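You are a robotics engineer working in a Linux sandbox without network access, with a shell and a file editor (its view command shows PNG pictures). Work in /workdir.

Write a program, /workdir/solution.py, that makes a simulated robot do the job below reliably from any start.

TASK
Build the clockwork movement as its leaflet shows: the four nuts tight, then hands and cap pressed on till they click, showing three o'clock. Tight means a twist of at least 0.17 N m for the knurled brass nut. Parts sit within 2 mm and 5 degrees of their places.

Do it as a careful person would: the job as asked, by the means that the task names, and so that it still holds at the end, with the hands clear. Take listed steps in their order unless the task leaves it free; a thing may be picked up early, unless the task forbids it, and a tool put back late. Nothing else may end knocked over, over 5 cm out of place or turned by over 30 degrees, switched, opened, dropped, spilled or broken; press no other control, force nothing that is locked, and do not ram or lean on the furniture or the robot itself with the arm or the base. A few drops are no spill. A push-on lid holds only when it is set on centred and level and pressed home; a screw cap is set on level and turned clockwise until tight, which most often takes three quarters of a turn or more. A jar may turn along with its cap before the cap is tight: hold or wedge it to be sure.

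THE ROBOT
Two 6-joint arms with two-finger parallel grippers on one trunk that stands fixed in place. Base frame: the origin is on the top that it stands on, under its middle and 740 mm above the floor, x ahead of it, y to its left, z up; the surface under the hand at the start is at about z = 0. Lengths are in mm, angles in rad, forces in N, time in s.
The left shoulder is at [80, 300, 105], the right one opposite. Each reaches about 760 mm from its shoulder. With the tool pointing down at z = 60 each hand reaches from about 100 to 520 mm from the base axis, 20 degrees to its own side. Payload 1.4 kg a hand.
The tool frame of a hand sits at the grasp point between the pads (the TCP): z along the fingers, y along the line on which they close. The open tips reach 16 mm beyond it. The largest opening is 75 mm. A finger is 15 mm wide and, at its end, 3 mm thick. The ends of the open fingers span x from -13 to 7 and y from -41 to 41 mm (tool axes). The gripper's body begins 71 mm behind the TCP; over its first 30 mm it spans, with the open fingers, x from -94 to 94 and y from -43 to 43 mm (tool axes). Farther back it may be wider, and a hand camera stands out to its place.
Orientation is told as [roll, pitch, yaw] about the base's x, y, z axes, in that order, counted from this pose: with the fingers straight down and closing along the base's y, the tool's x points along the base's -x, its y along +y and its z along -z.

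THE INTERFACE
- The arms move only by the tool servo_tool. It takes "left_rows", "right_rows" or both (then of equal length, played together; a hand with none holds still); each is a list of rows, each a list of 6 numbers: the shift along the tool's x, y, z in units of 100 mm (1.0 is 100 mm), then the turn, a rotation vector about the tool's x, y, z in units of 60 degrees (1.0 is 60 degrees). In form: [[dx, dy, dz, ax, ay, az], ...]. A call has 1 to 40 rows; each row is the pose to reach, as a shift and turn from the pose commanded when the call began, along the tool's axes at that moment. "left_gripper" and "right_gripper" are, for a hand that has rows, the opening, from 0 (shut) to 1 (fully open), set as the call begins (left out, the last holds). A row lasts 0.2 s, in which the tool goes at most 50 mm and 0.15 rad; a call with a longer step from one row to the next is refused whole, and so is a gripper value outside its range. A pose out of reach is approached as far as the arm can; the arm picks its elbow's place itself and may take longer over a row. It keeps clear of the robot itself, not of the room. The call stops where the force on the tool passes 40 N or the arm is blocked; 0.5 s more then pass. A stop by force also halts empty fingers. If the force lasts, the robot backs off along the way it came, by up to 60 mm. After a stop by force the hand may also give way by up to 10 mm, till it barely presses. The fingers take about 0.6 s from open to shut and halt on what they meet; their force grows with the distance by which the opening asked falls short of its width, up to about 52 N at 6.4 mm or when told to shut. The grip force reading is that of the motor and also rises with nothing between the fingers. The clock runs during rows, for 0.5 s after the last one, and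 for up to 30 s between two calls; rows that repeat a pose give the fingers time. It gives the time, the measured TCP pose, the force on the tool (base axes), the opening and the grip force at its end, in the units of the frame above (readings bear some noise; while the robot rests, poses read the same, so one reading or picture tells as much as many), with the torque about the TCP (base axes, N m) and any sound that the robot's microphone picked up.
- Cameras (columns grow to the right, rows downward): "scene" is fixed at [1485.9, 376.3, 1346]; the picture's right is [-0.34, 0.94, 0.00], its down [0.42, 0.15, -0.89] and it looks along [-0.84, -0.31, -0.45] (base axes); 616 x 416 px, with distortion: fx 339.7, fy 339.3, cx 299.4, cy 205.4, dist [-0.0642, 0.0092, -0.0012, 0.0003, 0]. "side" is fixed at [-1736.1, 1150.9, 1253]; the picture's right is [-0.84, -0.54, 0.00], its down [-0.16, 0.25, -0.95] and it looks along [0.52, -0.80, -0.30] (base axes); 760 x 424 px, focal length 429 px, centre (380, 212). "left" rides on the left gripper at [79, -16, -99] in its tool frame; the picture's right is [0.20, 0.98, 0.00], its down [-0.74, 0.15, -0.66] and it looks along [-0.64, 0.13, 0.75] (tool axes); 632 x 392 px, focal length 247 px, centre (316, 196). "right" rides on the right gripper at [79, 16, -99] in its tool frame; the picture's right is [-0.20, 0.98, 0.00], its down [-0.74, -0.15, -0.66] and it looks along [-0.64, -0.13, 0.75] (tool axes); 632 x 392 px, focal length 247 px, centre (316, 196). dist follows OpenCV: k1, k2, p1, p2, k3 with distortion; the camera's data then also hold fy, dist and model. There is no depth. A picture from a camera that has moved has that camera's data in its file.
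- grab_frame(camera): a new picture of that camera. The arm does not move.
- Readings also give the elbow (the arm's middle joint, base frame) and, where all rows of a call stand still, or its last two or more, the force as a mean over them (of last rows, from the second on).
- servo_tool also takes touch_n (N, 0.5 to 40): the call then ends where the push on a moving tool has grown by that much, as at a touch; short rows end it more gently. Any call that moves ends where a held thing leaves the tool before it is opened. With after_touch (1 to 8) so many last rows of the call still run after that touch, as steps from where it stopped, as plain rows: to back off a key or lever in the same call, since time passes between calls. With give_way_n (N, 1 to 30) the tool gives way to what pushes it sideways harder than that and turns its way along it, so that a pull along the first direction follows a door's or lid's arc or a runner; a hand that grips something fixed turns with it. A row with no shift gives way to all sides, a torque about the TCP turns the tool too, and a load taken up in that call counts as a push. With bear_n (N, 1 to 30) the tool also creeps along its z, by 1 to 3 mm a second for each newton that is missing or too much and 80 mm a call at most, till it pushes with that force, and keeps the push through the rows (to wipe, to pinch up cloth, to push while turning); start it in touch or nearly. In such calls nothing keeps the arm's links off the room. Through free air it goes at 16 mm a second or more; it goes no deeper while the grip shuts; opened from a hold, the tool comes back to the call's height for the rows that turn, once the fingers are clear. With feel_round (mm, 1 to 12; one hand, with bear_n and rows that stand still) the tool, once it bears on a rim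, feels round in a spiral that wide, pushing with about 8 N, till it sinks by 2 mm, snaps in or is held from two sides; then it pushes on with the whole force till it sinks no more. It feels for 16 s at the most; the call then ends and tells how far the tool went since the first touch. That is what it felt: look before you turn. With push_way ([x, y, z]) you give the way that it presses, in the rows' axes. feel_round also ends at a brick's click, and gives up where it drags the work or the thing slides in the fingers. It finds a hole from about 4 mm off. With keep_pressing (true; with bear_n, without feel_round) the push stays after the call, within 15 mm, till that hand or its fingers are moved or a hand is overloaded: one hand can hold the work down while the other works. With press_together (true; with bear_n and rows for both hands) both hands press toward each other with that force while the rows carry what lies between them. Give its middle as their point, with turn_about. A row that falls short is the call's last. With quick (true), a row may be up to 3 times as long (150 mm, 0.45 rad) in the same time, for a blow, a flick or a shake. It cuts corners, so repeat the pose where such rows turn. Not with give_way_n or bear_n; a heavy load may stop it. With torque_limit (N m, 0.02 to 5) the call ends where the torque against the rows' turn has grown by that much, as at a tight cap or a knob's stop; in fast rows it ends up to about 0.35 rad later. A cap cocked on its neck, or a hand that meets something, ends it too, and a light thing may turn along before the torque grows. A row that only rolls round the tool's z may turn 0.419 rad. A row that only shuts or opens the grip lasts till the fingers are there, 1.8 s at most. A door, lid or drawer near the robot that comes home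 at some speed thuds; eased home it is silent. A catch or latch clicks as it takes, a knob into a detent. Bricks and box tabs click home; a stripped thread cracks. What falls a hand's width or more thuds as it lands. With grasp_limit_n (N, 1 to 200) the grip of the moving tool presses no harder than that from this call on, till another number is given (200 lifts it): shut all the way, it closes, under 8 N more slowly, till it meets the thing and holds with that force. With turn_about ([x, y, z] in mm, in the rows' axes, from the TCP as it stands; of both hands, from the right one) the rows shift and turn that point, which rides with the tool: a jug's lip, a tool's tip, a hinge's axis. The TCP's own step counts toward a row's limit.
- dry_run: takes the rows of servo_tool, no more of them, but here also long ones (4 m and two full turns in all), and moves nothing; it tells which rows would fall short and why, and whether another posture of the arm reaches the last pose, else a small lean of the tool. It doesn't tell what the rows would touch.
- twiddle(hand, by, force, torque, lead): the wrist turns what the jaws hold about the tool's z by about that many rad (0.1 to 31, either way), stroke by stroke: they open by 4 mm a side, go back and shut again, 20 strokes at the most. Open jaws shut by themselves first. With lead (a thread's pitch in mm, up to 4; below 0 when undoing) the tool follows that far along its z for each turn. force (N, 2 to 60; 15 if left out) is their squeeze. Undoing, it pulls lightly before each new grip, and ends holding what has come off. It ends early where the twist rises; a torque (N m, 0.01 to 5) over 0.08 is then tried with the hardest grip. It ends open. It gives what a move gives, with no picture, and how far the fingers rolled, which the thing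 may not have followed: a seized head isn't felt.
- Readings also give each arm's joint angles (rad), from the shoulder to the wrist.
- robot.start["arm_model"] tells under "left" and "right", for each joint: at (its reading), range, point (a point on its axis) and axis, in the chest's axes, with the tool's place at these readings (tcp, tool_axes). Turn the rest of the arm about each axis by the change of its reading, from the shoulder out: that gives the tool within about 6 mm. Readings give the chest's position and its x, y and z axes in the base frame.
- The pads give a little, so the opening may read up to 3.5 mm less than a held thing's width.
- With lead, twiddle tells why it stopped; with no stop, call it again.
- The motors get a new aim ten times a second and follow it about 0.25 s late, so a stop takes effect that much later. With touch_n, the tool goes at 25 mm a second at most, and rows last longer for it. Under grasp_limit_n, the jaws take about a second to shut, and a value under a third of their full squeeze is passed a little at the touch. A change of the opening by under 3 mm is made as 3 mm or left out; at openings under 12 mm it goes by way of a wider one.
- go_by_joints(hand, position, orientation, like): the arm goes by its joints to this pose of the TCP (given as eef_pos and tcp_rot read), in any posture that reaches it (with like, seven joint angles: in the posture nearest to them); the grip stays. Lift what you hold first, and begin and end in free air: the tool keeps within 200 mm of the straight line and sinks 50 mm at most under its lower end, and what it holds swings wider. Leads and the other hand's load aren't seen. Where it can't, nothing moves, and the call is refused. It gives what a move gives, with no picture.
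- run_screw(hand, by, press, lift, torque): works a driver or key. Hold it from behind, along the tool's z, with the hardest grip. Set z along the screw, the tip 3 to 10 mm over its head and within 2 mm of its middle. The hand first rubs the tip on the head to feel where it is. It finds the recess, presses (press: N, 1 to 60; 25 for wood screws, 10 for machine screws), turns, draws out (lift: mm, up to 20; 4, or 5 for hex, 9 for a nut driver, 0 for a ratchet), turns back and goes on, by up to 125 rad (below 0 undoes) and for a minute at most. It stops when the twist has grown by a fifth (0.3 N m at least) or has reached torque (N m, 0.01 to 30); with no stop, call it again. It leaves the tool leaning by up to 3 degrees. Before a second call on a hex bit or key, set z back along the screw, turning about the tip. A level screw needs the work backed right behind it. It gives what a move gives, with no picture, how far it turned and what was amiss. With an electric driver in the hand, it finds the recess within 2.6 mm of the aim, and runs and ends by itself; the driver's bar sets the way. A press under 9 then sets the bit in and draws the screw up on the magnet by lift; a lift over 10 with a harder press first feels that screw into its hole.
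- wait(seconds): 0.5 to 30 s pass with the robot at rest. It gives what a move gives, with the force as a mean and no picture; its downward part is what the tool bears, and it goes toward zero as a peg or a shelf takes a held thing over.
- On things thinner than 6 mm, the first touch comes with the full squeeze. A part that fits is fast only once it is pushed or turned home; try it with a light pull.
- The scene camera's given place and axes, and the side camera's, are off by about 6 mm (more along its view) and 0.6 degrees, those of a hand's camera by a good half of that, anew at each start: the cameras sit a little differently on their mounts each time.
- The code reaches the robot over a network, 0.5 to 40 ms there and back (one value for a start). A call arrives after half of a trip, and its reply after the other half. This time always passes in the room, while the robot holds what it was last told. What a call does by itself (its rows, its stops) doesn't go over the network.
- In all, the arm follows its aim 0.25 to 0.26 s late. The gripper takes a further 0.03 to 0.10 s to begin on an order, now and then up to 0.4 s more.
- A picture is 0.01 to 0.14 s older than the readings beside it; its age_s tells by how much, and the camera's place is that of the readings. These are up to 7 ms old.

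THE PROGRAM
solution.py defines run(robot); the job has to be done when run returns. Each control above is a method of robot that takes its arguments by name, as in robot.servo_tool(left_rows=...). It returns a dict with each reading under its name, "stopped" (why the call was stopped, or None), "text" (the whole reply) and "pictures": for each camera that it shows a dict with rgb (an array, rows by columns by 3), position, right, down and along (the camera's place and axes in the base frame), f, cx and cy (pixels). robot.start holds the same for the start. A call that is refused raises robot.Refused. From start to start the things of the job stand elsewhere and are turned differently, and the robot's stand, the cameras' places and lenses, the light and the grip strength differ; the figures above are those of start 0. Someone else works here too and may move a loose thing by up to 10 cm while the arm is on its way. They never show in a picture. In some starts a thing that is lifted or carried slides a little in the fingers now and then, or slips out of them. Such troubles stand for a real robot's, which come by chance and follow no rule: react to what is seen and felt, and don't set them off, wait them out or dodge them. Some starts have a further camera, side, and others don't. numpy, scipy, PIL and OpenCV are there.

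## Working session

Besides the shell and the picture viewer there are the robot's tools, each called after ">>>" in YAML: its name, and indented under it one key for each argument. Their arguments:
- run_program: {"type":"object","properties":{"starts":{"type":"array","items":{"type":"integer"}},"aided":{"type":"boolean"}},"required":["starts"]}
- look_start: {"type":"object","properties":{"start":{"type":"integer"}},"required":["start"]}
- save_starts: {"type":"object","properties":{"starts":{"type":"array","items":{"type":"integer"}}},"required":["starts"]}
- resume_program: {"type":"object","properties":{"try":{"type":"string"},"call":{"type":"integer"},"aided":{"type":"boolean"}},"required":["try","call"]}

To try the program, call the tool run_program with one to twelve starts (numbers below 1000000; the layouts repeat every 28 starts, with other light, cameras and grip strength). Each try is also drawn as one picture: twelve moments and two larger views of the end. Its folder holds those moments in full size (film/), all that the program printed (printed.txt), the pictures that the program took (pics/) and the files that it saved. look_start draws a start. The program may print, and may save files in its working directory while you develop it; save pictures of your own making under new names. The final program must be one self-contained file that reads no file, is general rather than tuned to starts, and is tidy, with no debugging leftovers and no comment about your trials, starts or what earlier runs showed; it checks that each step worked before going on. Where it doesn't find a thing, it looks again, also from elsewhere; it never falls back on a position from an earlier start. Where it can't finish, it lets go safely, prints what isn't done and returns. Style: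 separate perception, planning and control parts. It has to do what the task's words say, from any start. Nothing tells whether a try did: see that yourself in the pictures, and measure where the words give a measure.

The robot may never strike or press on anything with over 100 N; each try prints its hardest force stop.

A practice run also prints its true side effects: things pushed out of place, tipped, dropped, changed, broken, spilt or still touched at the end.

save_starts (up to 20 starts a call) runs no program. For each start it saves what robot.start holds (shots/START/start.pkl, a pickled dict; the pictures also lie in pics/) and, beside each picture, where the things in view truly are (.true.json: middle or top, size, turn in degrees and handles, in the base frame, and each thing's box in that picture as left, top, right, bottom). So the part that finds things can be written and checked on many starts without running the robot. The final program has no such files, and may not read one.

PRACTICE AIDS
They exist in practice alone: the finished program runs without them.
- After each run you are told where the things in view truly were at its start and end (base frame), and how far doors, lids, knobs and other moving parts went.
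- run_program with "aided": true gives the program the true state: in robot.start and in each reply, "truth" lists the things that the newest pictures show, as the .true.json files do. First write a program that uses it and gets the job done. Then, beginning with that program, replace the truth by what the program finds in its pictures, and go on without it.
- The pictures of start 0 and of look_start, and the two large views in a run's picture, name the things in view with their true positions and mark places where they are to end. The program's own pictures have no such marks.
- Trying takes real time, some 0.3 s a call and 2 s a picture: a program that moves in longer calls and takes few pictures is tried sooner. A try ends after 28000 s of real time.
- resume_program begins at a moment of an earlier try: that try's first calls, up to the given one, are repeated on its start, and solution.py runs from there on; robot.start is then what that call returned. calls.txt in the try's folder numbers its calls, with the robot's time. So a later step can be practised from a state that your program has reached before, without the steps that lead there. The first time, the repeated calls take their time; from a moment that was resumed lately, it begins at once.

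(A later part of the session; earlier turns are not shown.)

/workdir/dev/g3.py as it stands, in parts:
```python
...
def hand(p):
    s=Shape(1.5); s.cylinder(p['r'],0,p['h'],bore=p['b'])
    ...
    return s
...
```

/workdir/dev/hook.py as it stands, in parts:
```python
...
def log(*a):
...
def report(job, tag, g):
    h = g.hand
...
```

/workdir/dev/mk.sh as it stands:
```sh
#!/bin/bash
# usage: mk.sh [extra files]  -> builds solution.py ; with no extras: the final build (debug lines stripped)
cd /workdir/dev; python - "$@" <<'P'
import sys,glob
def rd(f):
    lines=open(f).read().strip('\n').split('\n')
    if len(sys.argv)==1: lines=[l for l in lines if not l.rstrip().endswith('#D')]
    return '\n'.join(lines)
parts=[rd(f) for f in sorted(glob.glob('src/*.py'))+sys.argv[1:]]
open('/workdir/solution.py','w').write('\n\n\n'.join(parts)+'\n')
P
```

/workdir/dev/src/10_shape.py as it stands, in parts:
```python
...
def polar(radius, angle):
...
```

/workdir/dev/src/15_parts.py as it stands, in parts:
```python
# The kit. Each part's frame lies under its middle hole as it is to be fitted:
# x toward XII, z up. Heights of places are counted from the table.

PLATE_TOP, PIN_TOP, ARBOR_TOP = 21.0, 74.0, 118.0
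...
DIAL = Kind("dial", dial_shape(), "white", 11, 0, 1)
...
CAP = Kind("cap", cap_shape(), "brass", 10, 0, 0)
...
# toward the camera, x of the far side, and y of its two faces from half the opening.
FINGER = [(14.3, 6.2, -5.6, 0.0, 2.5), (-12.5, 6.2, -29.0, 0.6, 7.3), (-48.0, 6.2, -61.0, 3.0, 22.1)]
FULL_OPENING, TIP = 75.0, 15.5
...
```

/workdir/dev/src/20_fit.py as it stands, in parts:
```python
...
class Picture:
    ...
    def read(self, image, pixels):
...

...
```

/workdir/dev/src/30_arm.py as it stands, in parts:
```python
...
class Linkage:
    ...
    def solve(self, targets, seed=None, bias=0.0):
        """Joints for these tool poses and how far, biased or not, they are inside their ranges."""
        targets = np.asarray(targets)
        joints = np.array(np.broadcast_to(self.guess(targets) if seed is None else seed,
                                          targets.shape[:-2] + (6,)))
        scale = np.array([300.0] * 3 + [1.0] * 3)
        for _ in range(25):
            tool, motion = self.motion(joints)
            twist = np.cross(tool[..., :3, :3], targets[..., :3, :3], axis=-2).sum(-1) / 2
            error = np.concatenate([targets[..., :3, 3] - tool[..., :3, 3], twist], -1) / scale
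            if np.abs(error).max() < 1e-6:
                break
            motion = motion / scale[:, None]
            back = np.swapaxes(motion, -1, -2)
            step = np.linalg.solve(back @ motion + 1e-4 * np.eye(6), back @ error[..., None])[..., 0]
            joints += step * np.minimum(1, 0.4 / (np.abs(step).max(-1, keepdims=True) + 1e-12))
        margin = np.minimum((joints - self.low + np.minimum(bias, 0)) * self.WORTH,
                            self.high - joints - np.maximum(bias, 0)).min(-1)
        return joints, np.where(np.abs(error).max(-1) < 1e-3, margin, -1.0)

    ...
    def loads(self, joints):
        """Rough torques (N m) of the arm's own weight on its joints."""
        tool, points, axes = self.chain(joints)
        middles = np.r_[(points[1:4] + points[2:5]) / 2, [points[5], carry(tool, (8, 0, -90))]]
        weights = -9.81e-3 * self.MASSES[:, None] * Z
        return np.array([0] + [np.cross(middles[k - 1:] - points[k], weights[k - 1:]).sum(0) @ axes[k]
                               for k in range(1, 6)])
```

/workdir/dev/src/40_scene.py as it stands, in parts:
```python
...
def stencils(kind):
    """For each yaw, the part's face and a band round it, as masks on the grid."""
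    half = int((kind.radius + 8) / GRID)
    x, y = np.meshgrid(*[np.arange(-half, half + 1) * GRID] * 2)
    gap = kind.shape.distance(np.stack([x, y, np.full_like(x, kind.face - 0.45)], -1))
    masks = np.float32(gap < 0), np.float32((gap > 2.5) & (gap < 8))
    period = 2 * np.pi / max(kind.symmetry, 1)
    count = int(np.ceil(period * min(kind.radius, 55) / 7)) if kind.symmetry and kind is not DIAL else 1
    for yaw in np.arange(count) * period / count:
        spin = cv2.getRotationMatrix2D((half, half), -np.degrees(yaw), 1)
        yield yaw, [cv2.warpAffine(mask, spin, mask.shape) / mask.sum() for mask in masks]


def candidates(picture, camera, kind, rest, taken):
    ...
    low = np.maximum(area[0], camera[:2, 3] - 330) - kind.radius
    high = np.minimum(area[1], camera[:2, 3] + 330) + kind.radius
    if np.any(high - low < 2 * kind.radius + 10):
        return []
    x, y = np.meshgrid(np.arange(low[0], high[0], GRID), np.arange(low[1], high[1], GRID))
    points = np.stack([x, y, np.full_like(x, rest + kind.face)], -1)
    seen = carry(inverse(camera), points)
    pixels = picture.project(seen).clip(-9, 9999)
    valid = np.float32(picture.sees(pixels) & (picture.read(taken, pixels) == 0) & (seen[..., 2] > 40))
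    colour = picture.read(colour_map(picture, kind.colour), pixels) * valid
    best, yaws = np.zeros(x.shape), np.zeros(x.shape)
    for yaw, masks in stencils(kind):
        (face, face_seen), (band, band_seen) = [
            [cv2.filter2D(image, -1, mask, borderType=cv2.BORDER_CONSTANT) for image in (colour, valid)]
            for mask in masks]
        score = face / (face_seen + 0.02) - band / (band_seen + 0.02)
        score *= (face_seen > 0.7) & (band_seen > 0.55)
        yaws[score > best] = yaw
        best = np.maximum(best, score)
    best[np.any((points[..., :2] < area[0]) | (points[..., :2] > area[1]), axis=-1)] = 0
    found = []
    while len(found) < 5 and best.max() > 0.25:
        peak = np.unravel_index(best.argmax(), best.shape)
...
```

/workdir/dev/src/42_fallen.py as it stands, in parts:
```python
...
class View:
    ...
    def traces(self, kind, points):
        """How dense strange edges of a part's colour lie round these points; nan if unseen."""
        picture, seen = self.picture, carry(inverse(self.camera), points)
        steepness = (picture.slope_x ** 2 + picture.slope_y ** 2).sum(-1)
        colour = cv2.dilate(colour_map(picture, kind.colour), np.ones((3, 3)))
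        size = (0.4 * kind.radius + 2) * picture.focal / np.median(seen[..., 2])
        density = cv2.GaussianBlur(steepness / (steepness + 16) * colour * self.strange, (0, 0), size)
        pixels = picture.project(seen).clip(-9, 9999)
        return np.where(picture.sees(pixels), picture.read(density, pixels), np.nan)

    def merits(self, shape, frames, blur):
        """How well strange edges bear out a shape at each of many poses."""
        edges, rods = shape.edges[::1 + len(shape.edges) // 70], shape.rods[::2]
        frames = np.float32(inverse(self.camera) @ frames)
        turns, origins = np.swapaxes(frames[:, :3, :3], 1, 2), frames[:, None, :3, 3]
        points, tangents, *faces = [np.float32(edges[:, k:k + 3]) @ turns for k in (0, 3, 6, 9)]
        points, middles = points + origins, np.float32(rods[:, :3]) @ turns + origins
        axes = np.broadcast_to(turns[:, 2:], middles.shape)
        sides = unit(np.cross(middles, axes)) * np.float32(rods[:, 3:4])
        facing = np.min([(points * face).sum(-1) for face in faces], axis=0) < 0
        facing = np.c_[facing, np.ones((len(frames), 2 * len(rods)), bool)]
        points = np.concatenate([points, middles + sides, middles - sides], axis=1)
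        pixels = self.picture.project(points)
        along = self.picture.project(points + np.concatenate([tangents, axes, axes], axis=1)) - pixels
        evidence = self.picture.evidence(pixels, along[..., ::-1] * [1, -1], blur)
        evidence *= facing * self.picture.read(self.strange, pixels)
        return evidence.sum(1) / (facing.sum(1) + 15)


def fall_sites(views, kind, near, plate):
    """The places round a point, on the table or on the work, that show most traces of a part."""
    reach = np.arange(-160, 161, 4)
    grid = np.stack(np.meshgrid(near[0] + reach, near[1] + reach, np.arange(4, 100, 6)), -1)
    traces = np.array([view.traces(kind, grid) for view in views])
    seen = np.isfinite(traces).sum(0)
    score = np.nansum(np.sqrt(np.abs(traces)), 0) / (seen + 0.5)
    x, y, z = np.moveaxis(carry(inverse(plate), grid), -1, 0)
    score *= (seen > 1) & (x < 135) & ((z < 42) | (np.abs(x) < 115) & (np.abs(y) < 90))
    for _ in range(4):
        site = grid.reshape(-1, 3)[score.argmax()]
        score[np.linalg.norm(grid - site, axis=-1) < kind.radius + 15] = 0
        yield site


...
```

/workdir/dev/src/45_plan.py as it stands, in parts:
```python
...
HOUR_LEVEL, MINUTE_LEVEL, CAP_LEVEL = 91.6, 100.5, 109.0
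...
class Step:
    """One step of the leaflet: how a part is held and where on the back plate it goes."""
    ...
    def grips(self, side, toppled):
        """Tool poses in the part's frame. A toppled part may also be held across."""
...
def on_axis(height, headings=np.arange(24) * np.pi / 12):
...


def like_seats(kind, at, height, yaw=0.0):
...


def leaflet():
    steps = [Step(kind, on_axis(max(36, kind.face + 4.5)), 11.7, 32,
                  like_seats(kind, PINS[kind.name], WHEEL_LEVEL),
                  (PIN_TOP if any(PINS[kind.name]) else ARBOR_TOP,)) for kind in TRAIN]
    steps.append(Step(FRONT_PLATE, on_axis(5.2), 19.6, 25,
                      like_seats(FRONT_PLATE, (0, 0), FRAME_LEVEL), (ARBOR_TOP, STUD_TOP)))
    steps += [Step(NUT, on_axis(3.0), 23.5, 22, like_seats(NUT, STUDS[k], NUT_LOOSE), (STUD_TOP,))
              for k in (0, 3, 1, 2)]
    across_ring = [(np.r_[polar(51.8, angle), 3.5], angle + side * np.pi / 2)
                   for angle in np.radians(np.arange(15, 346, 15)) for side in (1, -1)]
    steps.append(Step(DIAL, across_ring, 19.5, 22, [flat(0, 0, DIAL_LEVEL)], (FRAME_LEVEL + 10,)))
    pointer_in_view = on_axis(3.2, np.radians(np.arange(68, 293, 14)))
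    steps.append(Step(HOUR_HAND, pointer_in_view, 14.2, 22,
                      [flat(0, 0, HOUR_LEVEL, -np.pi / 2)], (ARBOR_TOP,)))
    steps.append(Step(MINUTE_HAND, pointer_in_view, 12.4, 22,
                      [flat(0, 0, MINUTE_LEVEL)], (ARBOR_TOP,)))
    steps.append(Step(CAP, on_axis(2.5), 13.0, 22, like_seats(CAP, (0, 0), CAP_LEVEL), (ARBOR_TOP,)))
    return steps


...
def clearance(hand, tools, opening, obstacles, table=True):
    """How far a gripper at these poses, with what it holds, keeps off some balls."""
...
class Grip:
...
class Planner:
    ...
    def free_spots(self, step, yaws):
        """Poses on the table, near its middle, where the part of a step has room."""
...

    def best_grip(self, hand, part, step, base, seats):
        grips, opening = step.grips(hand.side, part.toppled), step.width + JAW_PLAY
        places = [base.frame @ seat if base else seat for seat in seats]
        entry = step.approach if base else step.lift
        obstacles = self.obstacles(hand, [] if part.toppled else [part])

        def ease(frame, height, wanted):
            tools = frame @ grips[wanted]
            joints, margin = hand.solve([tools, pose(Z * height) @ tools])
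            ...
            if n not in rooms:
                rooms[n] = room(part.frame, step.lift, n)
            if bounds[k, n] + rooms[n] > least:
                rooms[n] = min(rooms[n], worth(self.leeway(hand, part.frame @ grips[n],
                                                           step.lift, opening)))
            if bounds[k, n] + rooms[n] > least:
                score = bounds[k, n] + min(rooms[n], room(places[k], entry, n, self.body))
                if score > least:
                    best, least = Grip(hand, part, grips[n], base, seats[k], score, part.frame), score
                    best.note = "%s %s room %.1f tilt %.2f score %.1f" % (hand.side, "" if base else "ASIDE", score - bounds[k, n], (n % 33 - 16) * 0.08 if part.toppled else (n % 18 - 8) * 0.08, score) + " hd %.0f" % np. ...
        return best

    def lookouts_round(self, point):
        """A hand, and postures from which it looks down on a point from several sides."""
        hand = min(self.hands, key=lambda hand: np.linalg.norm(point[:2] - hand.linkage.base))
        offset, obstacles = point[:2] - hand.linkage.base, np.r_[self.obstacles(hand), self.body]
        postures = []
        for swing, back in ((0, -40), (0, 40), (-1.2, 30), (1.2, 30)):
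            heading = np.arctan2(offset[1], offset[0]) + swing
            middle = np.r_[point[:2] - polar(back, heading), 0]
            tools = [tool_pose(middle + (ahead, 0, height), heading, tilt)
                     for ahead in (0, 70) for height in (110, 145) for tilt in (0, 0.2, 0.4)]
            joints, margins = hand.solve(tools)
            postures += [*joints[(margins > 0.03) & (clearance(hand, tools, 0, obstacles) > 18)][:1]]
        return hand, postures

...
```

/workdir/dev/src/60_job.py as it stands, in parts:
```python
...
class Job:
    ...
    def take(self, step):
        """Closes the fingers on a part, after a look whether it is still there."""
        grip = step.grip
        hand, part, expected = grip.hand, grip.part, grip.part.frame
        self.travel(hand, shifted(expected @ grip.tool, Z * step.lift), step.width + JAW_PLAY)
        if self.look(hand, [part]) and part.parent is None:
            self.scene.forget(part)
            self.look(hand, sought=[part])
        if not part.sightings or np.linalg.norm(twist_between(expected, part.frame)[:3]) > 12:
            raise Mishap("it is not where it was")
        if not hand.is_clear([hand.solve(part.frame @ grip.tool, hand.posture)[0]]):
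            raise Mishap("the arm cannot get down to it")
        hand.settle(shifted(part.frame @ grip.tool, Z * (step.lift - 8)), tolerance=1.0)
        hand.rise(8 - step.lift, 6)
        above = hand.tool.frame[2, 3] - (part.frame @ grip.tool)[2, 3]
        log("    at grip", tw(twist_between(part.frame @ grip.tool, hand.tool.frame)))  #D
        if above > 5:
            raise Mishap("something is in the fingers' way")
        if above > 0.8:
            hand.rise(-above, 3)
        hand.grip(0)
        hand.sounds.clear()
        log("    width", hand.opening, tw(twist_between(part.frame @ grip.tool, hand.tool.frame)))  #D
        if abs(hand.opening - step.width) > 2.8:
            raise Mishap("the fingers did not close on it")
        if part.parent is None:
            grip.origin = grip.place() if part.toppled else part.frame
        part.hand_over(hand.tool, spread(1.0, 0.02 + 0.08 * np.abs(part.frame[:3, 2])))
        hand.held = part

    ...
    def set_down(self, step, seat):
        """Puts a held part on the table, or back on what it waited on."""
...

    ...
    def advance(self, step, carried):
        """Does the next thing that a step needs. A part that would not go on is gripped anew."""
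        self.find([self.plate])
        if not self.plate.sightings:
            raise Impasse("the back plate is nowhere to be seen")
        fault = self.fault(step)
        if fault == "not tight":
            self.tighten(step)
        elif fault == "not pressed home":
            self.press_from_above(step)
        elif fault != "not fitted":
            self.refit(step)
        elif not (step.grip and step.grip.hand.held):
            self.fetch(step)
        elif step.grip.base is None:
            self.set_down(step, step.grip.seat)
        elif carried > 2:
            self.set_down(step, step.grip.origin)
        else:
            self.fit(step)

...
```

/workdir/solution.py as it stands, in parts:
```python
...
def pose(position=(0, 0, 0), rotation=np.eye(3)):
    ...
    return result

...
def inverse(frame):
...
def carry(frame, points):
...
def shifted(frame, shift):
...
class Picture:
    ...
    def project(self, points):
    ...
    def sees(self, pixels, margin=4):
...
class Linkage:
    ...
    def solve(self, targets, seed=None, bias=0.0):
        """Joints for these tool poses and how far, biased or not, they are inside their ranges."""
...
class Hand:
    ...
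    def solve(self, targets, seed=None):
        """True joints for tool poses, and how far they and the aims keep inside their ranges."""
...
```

```bash
cd /workdir/dev; python - <<'P'
import re
def sub(f,a,b):
    s=open(f).read(); assert s.count(a)==1,(f,a,s.count(a)); open(f,'w').write(s.replace(a,b))
sub('src/60_job.py','''        if above > 5:
''','''        if above > (8 if part.toppled else 5):
''')
sub('src/60_job.py','''            self.set_down(step, step.grip.seat)
''','''            self.set_down(step, self.planner.spot_in_reach(step))
''')
sub('src/45_plan.py','''    def best_grip(self''','''    def spot_in_reach(self, step):
        """The planned spot for a held part, or a like one that suits the hold as it now is."""
        grip = step.grip
        middle = carry(grip.seat, step.kind.skin).mean(0) * (1, 1, 0)
        seats = [grip.seat] + [spot @ shifted(grip.seat, -middle)
                               for spot in self.free_spots(step, np.arange(12) * np.pi / 6)]
        tools = np.array(seats) @ inverse(grip.part.local)
        margins = grip.hand.solve([tools, pose(Z * (step.lift + 4)) @ tools])[1].min(0)
        return seats[np.minimum(margins, 0.01).argmax()]

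    def best_grip(self''')
sub('src/42_fallen.py','(x < 135)','(x < 150)')
P
./mk.sh; cd ..; python -c "
import ast,sys
s=open('solution.py').read(); ast.parse(s)
L=s.split('\n'); print(len(L))
for i,l in enumerate(L,1):
    if len(l)>100: print(i,len(l),l.strip()[:80])
"; python -m pyflakes solution.py 2>&1 | head; cat dev/src/10_shape.py dev/src/20_fit.py
```

```text
2326
409 101 FINGER = [(14.3, 6.2, -5.6, 0.0, 2.5), (-12.5, 6.2, -29.0, 0.6, 7.3), (-48.0, 6.
727 101 step = np.linalg.solve(back @ motion + 1e-4 * np.eye(6), back @ error[..., None]
747 102 return np.array([0] + [np.cross(middles[k - 1:] - points[k], weights[k - 1:]).su
957 104 count = int(np.ceil(period * min(kind.radius, 55) / 7)) if kind.symmetry and kin
974 103 valid = np.float32(picture.sees(pixels) & (picture.read(taken, pixels) == 0) & (
979 104 [cv2.filter2D(image, -1, mask, borderType=cv2.BORDER_CONSTANT) for image in (col
1173 102 density = cv2.GaussianBlur(steepness / (steepness + 16) * colour * self.strange,
1190 102 along = self.picture.project(points + np.concatenate([tangents, axes, axes], axi
1333 101 steps.append(Step(CAP, on_axis(2.5), 13.0, 22, like_seats(CAP, (0, 0), CAP_LEVEL
1605 102 best, least = Grip(hand, part, grips[n], base, seats[k], score, part.frame), sco
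1619 101 postures += [*joints[(margins > 0.03) & (clearance(hand, tools, 0, obstacles) > 
2038 103 np.r_[polar(reach, phase), 0]) for phase in np.linspace(0, 2 * np.pi, 25)])
python3.13: No module named pyflakes
# =============================================================================
# Perception: shapes of the parts
# =============================================================================

class Shape:
    """A part as sampled edges, upright round rods and solids that hide what is behind."""

    def __init__(self, step=3.0):
        self.step = step
        self.edges = np.zeros((0, 12))   # point, tangent, normals of the two faces
        self.rods = np.zeros((0, 5))     # x, y, z, radius, slope of the radius
        self.drums = np.zeros((0, 5))    # x, y, radius, foot, top
        self.blocks = np.zeros((0, 7))   # x, y, half length, half width, yaw, foot, top

    def add_edges(self, points, tangents, face_a, face_b):
        columns = np.broadcast_arrays(points, tangents, face_a, face_b)
        self.edges = np.r_[self.edges, np.concatenate(columns, axis=1)]

    def line(self, start, end, face_a, face_b):
        start, end = np.array(start, float), np.array(end, float)
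        count = max(1, round(np.linalg.norm(end - start) / self.step))
        share = (np.arange(count)[:, None] + 0.5) / count
        self.add_edges(start + (end - start) * share, unit(end - start), face_a, face_b)

    def outline(self, corners, top=None, foot=None):
        """Upper and lower edges of a polygon: anticlockwise for a body, else a hole."""
        for a, b in zip(corners, [*corners[1:], corners[0]]):
            outward = unit(np.array([b[1] - a[1], a[0] - b[0], 0.0]))
            for z, face in ((top, Z), (foot, -Z)):
                if z is not None:
                    self.line((*a, z), (*b, z), outward, face)

    def circle(self, radius, z, face=Z, at=(0, 0), hole=False):
        count = max(12, round(2 * np.pi * radius / self.step))
        angles = np.arange(count) * 2 * np.pi / count
        radial = np.c_[np.cos(angles), np.sin(angles), np.zeros(count)]
        self.add_edges(np.r_[at, z] + radius * radial, np.cross(Z, radial),
                       face if hole else radial, face)

    def rod(self, profile, at=(0, 0)):
        """Sides of a turned piece, given as (z, radius) from its foot upwards."""
        for (z0, r0), (z1, r1) in zip(profile, profile[1:]):
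            count = max(2, round((z1 - z0) / self.step))
            share = (np.arange(count) + 0.5) / count
            rows = np.broadcast_arrays(*at, z0 + (z1 - z0) * share, r0 + (r1 - r0) * share,
                                       (r1 - r0) / (z1 - z0))
            self.rods = np.r_[self.rods, np.transpose(rows)]
            self.drum((r0 + r1) / 2, z0, z1, at)

    def cylinder(self, radius, foot, top, at=(0, 0), bore=None):
        self.rod([(foot, radius), (top, radius)], at)
        self.circle(radius, top, Z, at)
        self.circle(radius, foot, -Z, at)
        if bore:
            self.circle(bore, top, Z, at, hole=True)

    def drum(self, radius, foot, top, at=(0, 0)):
        self.drums = np.r_[self.drums, [[*at, radius, foot, top]]]

    def block(self, half, foot, top, at=(0, 0), yaw=0.0):
        self.blocks = np.r_[self.blocks, [[*at, *half, yaw, foot, top]]]

    def bar(self, start, end, width, foot, top):
        start, end = np.array(start, float), np.array(end, float)
        way = end - start
        self.block((np.linalg.norm(way) / 2, width / 2), foot, top, (start + end) / 2,
                   np.arctan2(way[1], way[0]))

    def ring(self, inner, outer, foot, top, pieces=16):
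        middle = (inner + outer) / 2
        for k in range(pieces):
            angles = (k + np.array([-0.05, 1.05])) * 2 * np.pi / pieces
            self.bar(*polar(middle, angles), outer - inner - 0.6, foot, top)

    def distance(self, points):
        """From each point (in the part's frame) to the nearest solid; below 0 inside."""
        points, drums, blocks = points[..., None, :], self.drums, self.blocks

        def gap(*sides):
            sides = np.array(sides)
            return np.linalg.norm(np.maximum(sides, 0), axis=0) + np.minimum(sides.max(0), 0)

        z = points[..., 2]
        to_drums = gap(np.linalg.norm(points[..., :2] - drums[:, :2], axis=-1) - drums[:, 2],
                       np.maximum(drums[:, 3] - z, z - drums[:, 4]))
        dx, dy = points[..., 0] - blocks[:, 0], points[..., 1] - blocks[:, 1]
        cos, sin = np.cos(blocks[:, 4]), np.sin(blocks[:, 4])
        to_blocks = gap(np.abs(dx * cos + dy * sin) - blocks[:, 2],
                        np.abs(dy * cos - dx * sin) - blocks[:, 3],
                        np.maximum(blocks[:, 5] - z, z - blocks[:, 6]))
        return np.concatenate([to_drums, to_blocks], axis=-1).min(-1)

    def contours(self, eye):
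        """Points and tangents of the edges that face an eye (in the part's frame)."""
        sight = unit(eye - self.edges[:, :3])
        facing = np.maximum((sight * self.edges[:, 6:9]).sum(1),
                            (sight * self.edges[:, 9:]).sum(1)) > 0.05
        points, tangents = [self.edges[facing, :3]], [self.edges[facing, 3:6]]
        offset = eye - self.rods[:, :3]
        radius, slope = self.rods[:, 3], self.rods[:, 4]
        cosine = (radius + slope * offset[:, 2]) / (np.hypot(offset[:, 0], offset[:, 1]) + 1e-9)
        seen = np.abs(cosine) < 0.95
        for side in (-1, 1):
            angle = np.arctan2(offset[seen, 1], offset[seen, 0]) + side * np.arccos(cosine[seen])
            radial = np.c_[np.cos(angle), np.sin(angle), np.zeros(len(angle))]
            points.append(self.rods[seen, :3] + radius[seen, None] * radial)
            tangents.append(unit(Z + slope[seen, None] * radial))
        return np.concatenate(points), np.concatenate(tangents)

    def hides(self, points, eye, grow):
        """Which points (in the part's frame) lie behind its solids, grown by so much."""
        way = (eye - points)[:, None, :] + 1e-9
        start = points[:, None, :]

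        def slab(origin, speed, low, high):
            a, b = (low - grow - origin) / speed, (high + grow - origin) / speed
            return np.minimum(a, b), np.maximum(a, b)

        enter, leave = slab(start[..., 2], way[..., 2], self.drums[:, 3], self.drums[:, 4])
        offset, level = start[..., :2] - self.drums[:, :2], way[..., :2]
        nearest = -(offset * level).sum(-1) / (level ** 2).sum(-1)
        enter, leave = np.maximum(enter, 0), np.minimum(leave, 1)
        closest = offset + np.clip(nearest, enter, leave)[..., None] * level
        hidden = ((enter < leave) & (np.linalg.norm(closest, axis=-1) < self.drums[:, 2] + grow))
        blocks = self.blocks
        enter, leave = slab(start[..., 2], way[..., 2], blocks[:, 5], blocks[:, 6])
        offset = start[..., :2] - blocks[:, :2]
        for half, yaw in ((blocks[:, 2], blocks[:, 4]), (blocks[:, 3], blocks[:, 4] + np.pi / 2)):
            axis = np.c_[np.cos(yaw), np.sin(yaw)]
            near, far = slab((offset * axis).sum(-1), (level * axis).sum(-1), -half, half)
            enter, leave = np.maximum(enter, near), np.minimum(leave, far)
        return hidden.any(1) | (np.maximum(enter, 0) < np.minimum(leave, 1)).any(1)


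def rectangle(half_x, half_y, at=(0, 0)):
    return [(at[0] + sx * half_x, at[1] + sy * half_y)
            for sx, sy in ((1, 1), (-1, 1), (-1, -1), (1, -1))]



def polar(radius, angle):
    return radius * np.stack([np.cos(angle), np.sin(angle)], axis=-1)
# =============================================================================
# Perception: fitting a shape to a picture
# =============================================================================

ORIENTATIONS = 8


class Picture:
    """A hand camera's picture with its colour edges, sorted by their direction."""

    def __init__(self, data):
        self.focal, self.centre = data["f"], np.array([data["cx"], data["cy"]]) - 0.5
        self.rgb = np.ascontiguousarray(data["rgb"][..., :3])
        if "dist" in data:
            def lens(focal_y):
                return np.array([[self.focal, 0, self.centre[0]],
                                 [0, focal_y, self.centre[1]], [0, 0, 1]])
            self.rgb = cv2.undistort(self.rgb, lens(data["fy"]), np.array(data["dist"]),
                                     None, lens(self.focal))
        self.height, self.width = self.rgb.shape[:2]
        self.lab = cv2.cvtColor(self.rgb.astype(np.float32) / 255, cv2.COLOR_RGB2LAB)
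        smooth = cv2.GaussianBlur(self.lab * np.float32([1, 1.2, 1.2]), (0, 0), 0.6)
        self.slope_x = cv2.Scharr(smooth, cv2.CV_32F, 1, 0) / 32
        self.slope_y = cv2.Scharr(smooth, cv2.CV_32F, 0, 1) / 32
        self.blind = np.zeros((self.height, self.width), np.uint8)
        self.evidence_maps = {}

    def project(self, points):
        depth = np.maximum(points[..., 2:], 1.0)
        return points[..., :2] / depth * self.focal + self.centre

    def sees(self, pixels, margin=4):
        column, row = np.moveaxis(np.rint(pixels).astype(int), -1, 0)
        inside = ((column >= margin) & (column < self.width - margin)
                  & (row >= margin) & (row < self.height - margin))
        return inside & (self.blind[row * inside, column * inside] == 0)

    def read(self, image, pixels):
        grid = np.asarray(pixels, np.float32)
        values = cv2.remap(image, grid.reshape(len(grid), -1, 2), None, cv2.INTER_CUBIC,
                           borderMode=cv2.BORDER_REPLICATE)
        return values.reshape(grid.shape[:-1] + image.shape[2:])

    @staticmethod
    def edge_strength(slope_x, slope_y, nx, ny):
        """Colour change across an edge, less part of the change along it."""
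        across = np.linalg.norm(slope_x * nx + slope_y * ny, axis=-1)
        along = np.linalg.norm(slope_y * nx - slope_x * ny, axis=-1)
        return np.maximum(across - 0.8 * along, 0)

    def evidence(self, pixels, normals, blur):
        """How well edges with these normals are borne out within about `blur` pixels."""
        if blur not in self.evidence_maps:
            maps = []
            for angle in np.arange(ORIENTATIONS) * np.pi / ORIENTATIONS:
                strength = self.edge_strength(self.slope_x, self.slope_y,
                                              np.float32(np.cos(angle)), np.float32(np.sin(angle)))
                level = strength ** 2 / (strength ** 2 + 9)
                size = 2 * (blur // 2) + 1
                level = cv2.dilate(level, np.ones((size, size)))
                maps.append(cv2.GaussianBlur(level, (0, 0), 0.6 * blur))
            maps = np.array(maps)
            maps -= 0.5 * maps.mean(0)
            self.evidence_maps[blur] = maps
        angle = np.arctan2(normals[..., 1], normals[..., 0])
        layer = np.rint(angle * ORIENTATIONS / np.pi).astype(int) % ORIENTATIONS
        column, row = np.moveaxis(np.rint(pixels).astype(int), -1, 0)
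        return self.evidence_maps[blur][layer, row.clip(0, self.height - 1),
                                        column.clip(0, self.width - 1)]

    def edges_near(self, pixels, normals, reach):
        """Offsets along the normals, and strengths, of the edges near some pixels."""
        offsets = np.arange(-reach, reach + 0.1, 0.5)
        grid = pixels[:, None] + offsets[:, None] * normals[:, None]
        sideways = (normals[:, ::-1] * [-1, 1])[:, None]
        slopes = [sum(self.read(image, grid + k * sideways) for k in (-1, 0, 1)) / 3
                  for image in (self.slope_x, self.slope_y)]
        strength = self.edge_strength(*slopes, normals[:, :1, None], normals[:, 1:, None])
        before, here, after = strength[:, :-2], strength[:, 1:-1], strength[:, 2:]
        peak = (here > before) & (here >= after)
        fine = 0.25 * (after - before) / np.maximum(2 * here - before - after, 1e-6)
        return offsets[1:-1] + fine * peak, peak * here ** 2 / (here ** 2 + 4)


@dataclass
class Outline:
    """The visible edge points of a shape at one pose, as a picture shows them."""
    pixels: np.ndarray
    normals: np.ndarray
    motion: np.ndarray   # change of each pixel with the shape's twist


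@dataclass
class Fit:
    """A shape's fitted pose, and its twist from the expected one as the filter takes it."""
    frame: np.ndarray
    information: np.ndarray
    pull: np.ndarray     # information times twist
    support: float       # share of the visible edge points that the picture bears out
    count: int

    def blur(self, noise):
        damping = np.linalg.inv(np.eye(6) + self.information @ noise)
        self.information, self.pull = damping @ self.information, damping @ self.pull

    def surprise(self, doubt):
        """The squared distance from the expectation, in standard deviations."""
        information = self.information + np.linalg.inv(spread(30, 0.3))
        twist = np.linalg.solve(information, self.pull)
        return twist @ np.linalg.solve(np.eye(6) + information @ doubt, self.pull)


def visible_points(picture, camera, shape, frame, others):
    eye = carry(inverse(frame), camera[:3, 3])
    local, tangents = shape.contours(eye)
    points, tangents = carry(frame, local), tangents @ frame[:3, :3].T
    seen = carry(inverse(camera), points)
    keep = (seen[:, 2] > 25) & picture.sees(picture.project(seen))
    keep[keep] = ~shape.hides(local[keep], eye, -0.6)
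    for other, other_frame in others:
        back = inverse(other_frame)
        keep[keep] = ~other.hides(carry(back, points[keep]), carry(back, camera[:3, 3]), -0.1)
    return points[keep], tangents[keep]


def trace(picture, camera, shape, frame, others=()):
    points, tangents = visible_points(picture, camera, shape, frame, others)
    seen = carry(inverse(camera), points)
    lens = np.zeros((len(seen), 2, 3))
    lens[:, 0, 0] = lens[:, 1, 1] = 1
    lens[:, :, 2] = -seen[:, :2] / seen[:, 2:]
    lens = (lens * picture.focal / seen[:, 2:, None]) @ camera[:3, :3].T
    along = unit(np.einsum("nij,nj->ni", lens, tangents))
    swing = np.cross((points - frame[:3, 3])[:, None], lens)
    return Outline(picture.project(seen), along[:, ::-1] * [1, -1],
                   np.concatenate([lens, swing], axis=2))


def rough_twist(picture, outline, covariance, reach):
    """The twist under the prior that best lays an outline on edges, by random search."""
    rng = np.random.default_rng(0)
    some = rng.permutation(len(outline.pixels))[:260]
    pixels, normals, motion = outline.pixels[some], outline.normals[some], outline.motion[some]
    gram = np.einsum("nij,nik->jk", motion, motion) / len(some)
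    prior = np.linalg.inv(covariance)
    scatter = np.linalg.inv(prior + gram / reach ** 2)
    best = np.zeros((1, 6))
    while True:
        size = np.sqrt(np.trace(gram @ scatter))
        blur = 1 if size < 3.5 else 2 if size < 7 else 4
        draws = rng.standard_normal((900, 6)) @ np.linalg.cholesky(scatter).T
        twists = np.r_[best, best[np.arange(900) % len(best)] + draws]
        moved = pixels + np.einsum("nij,kj->kni", motion, twists)
        score = 60 * picture.evidence(moved, normals, blur).mean(1)
        score -= 0.5 * np.einsum("ki,ij,kj->k", twists, prior, twists)
        best = twists[np.argsort(-score)[:12]]
        if size < 1.5:
            return best[0]
        scatter = np.linalg.inv(2 * np.linalg.inv(scatter) + 2 * gram / size ** 2)


def fit_shape(picture, camera, shape, frame, covariance, others=(), reach=10.0):
    """Refines a shape's pose, known to this covariance, on a picture's edges."""
    outline = trace(picture, camera, shape, frame, others)
    if len(outline.pixels) < 10:
        return Fit(frame, np.zeros((6, 6)), np.zeros(6), 0.0, 0)
    prior = np.linalg.inv(covariance)
    fitted = nudged(frame, rough_twist(picture, outline, covariance, reach))
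    for blur in (1.5, 1.0, 0.7, 0.6):
        outline = trace(picture, camera, shape, fitted, others)
        count = len(outline.pixels)
        if count < 10:
            return Fit(frame, np.zeros((6, 6)), np.zeros(6), 0.0, 0)
        offsets, strengths = picture.edges_near(outline.pixels, outline.normals, 2 + 1.5 * blur)
        slope = np.einsum("ni,nij->nj", outline.normals, outline.motion)
        trust = 1 / (0.4 ** 2 * (1 + count / 40))
        drift, step = twist_between(frame, fitted), np.zeros(6)
        for _ in range(6):
            match = strengths * np.exp(-0.5 * ((offsets - (slope @ step)[:, None]) / blur) ** 2)
            total = match.sum(1)
            weight = trust * total / (total + 0.25)
            target = (match * offsets).sum(1) / (total + 1e-9)
            information = slope.T @ (weight[:, None] * slope)
            pull = slope.T @ (weight * target) + information @ drift
            step = np.linalg.solve(information + prior, pull) - drift
        fitted = nudged(fitted, step)
    return Fit(fitted, information, pull, float(match.max(1).mean()), count)


def dial_face(picture, camera, frame, angles):
    """The colours of the band of numerals at these angles, and whether they are in view."""
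    radii = np.linspace(46.5, 54.5, 9)
    level = radii[:, None] * polar(1, angles)[..., None, :]
    points = np.concatenate([level, np.full(level.shape[:-1] + (1,), 11.0)], -1)
    pixels = picture.project(carry(inverse(camera) @ frame, points))
    return picture.read(picture.lab, pixels).mean(-2), picture.sees(pixels).all(-1)


def angle_of_twelve(picture, camera, frame):
    """Where the dial's red numeral lies from its assumed place, or None."""
    angles = np.radians(np.arange(-180, 180, 2))
    colours, seen = dial_face(picture, camera, frame, angles)
    if seen.sum() < 40:
        return None
    redness = (colours[:, 1] - np.median(colours[seen, 1])) * seen
    redness = sum(np.roll(redness, k) for k in range(-2, 3)) / 5
    return angles[redness.argmax()] if redness.max() > 6 else None


def turn_of_numerals(picture, camera, frame):
    """The dial's small turn from its assumed yaw, and from how many numerals."""
    window, offset, count = np.radians(np.arange(-10, 10.1, 0.5)), 0.0, 0
    for _ in range(3):
        angles = offset + np.arange(12)[:, None] * np.pi / 6 + window
        colours, seen = dial_face(picture, camera, frame, angles)
        light = colours[seen.all(1), :, 0]
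        paper = np.linspace(light[:, :5].max(1), light[:, -5:].max(1), len(window), axis=1)
        ink = np.maximum(paper - light - 1.5, 0)
        ink = ink[ink.max(1, initial=0) > 3]
        count = len(ink)
        if count < 3:
            return 0.0, 0
        offset += np.median(ink @ window / ink.sum(1))
    return offset, count
```

```bash
cd /workdir/dev; python - <<'P'
def sub(f,a,b):
    s=open(f).read(); assert s.count(a)==1,(f,a,s.count(a)); open(f,'w').write(s.replace(a,b))
sub('src/10_shape.py','\n\n\n\ndef polar','\n\n\ndef polar')
sub('src/15_parts.py','''FINGER = [(14.3, 6.2, -5.6, 0.0, 2.5), (-12.5, 6.2, -29.0, 0.6, 7.3), (-48.0, 6.2, -61.0, 3.0, 22.1)]''',
'''FINGER = [(14.3, 6.2, -5.6, 0.0, 2.5),
          (-12.5, 6.2, -29.0, 0.6, 7.3),
          (-48.0, 6.2, -61.0, 3.0, 22.1)]''')
sub('src/15_parts.py','''# The kit. Each part's frame lies under its middle hole as it is to be fitted:
# x toward XII, z up. Heights of places are counted from the table.
''','''# =============================================================================
# Perception: the kit and the gripper
# =============================================================================

# Each part's frame lies under its middle hole as it is to be fitted: x toward XII, z up.
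# Heights of places are counted from the table.
''')
sub('src/30_arm.py','''            step = np.linalg.solve(back @ motion + 1e-4 * np.eye(6), back @ error[..., None])[..., 0]
''','''            damped = back @ motion + 1e-4 * np.eye(6)
            step = np.linalg.solve(damped, back @ error[..., None])[..., 0]
''')
sub('src/30_arm.py','''        return np.array([0] + [np.cross(middles[k - 1:] - points[k], weights[k - 1:]).sum(0) @ axes[k]
                               for k in range(1, 6)])''','''        return np.r_[0, [np.cross(middles[k - 1:] - points[k], weights[k - 1:]).sum(0) @ axes[k]
                         for k in range(1, 6)]]''')
sub('src/40_scene.py','''    count = int(np.ceil(period * min(kind.radius, 55) / 7)) if kind.symmetry and kind is not DIAL else 1
''','''    is_round = kind is DIAL or not kind.symmetry
    count = 1 if is_round else int(np.ceil(period * min(kind.radius, 55) / 7))
''')
sub('src/40_scene.py','''    valid = np.float32(picture.sees(pixels) & (picture.read(taken, pixels) == 0) & (seen[..., 2] > 40))
''','''    free = picture.read(taken, pixels) == 0
    valid = np.float32(picture.sees(pixels) & free & (seen[..., 2] > 40))
''')
sub('src/40_scene.py','''            [cv2.filter2D(image, -1, mask, borderType=cv2.BORDER_CONSTANT) for image in (colour, valid)]
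            for mask in masks]''','''            [cv2.filter2D(image, -1, mask, borderType=cv2.BORDER_CONSTANT)
             for image in (colour, valid)] for mask in masks]''')
sub('src/42_fallen.py','''        density = cv2.GaussianBlur(steepness / (steepness + 16) * colour * self.strange, (0, 0), size)
''','''        edges = steepness / (steepness + 16) * colour * self.strange
        density = cv2.GaussianBlur(edges, (0, 0), size)
''')
sub('src/42_fallen.py','''        along = self.picture.project(points + np.concatenate([tangents, axes, axes], axis=1)) - pixels
''','''        tangents = np.concatenate([tangents, axes, axes], axis=1)
        along = self.picture.project(points + tangents) - pixels
''')
sub('src/45_plan.py','''    steps.append(Step(CAP, on_axis(2.5), 13.0, 22, like_seats(CAP, (0, 0), CAP_LEVEL), (ARBOR_TOP,)))
''','''    steps.append(Step(CAP, on_axis(2.5), 13.0, 22,
                      like_seats(CAP, (0, 0), CAP_LEVEL), (ARBOR_TOP,)))
''')
sub('src/45_plan.py','''                    best, least = Grip(hand, part, grips[n], base, seats[k], score, part.frame), score
''','''                    best = Grip(hand, part, grips[n], base, seats[k], score, part.frame)
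                    least = score
''')
sub('src/45_plan.py','''            postures += [*joints[(margins > 0.03) & (clearance(hand, tools, 0, obstacles) > 18)][:1]]
''','''            usable = (margins > 0.03) & (clearance(hand, tools, 0, obstacles) > 18)
            postures += [*joints[usable][:1]]
''')
sub('src/60_job.py','''                            np.r_[polar(reach, phase), 0]) for phase in np.linspace(0, 2 * np.pi, 25)])
''','''                            np.r_[polar(reach, phase), 0])
                    for phase in np.linspace(0, 2 * np.pi, 25)])
''')
P
./mk.sh; cd ..; python - <<'P'
import ast
s=open('solution.py').read(); t=ast.parse(s)
L=s.split('\n'); print(len(L), max(map(len,L)))
import re,collections
names=collections.Counter(re.findall(r'[A-Za-z_]\w*',s))
for n in ast.walk(t):
    if isinstance(n,(ast.FunctionDef,ast.ClassDef)) and names[n.name]<2: print('unused',n.name)
    if isinstance(n,ast.Name) and isinstance(n.ctx,ast.Store) and names[n.id]<2: print('unused var',n.id)
    if isinstance(n,ast.alias) and names[n.asname or n.name]<2: print('unused import',n.name)
for w in ('log(','report(','note_','save_','#D','.last','.trials','.spare','.note'): print(w, s.count(w))
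exec(s)
P
cp solution.py dev/final_candidate1.py; cd dev; ./mk.sh hook.py x1.py; cat sum.sh
```

```text
2340 100
unused __post_init__
log( 0
report( 0
note_ 0
save_ 0
#D 0
.last 0
.trials 0
.spare 0
.note 0
#!/bin/bash
cd /workdir/runs; for d in $(ls -d $1_*); do echo "== $d"; grep -E "MISHAP|FINISHED|Error|Impasse|missing \['|  ! call|NEAR|stirred|pressed|ASIDE|dry " $d/log.txt | grep -v "'snap'" | sed -e 's/look \([0-9]*\).*| NEAR/look \1 NEAR/' | cut -c1-190 | head -${2:-16}; done
```

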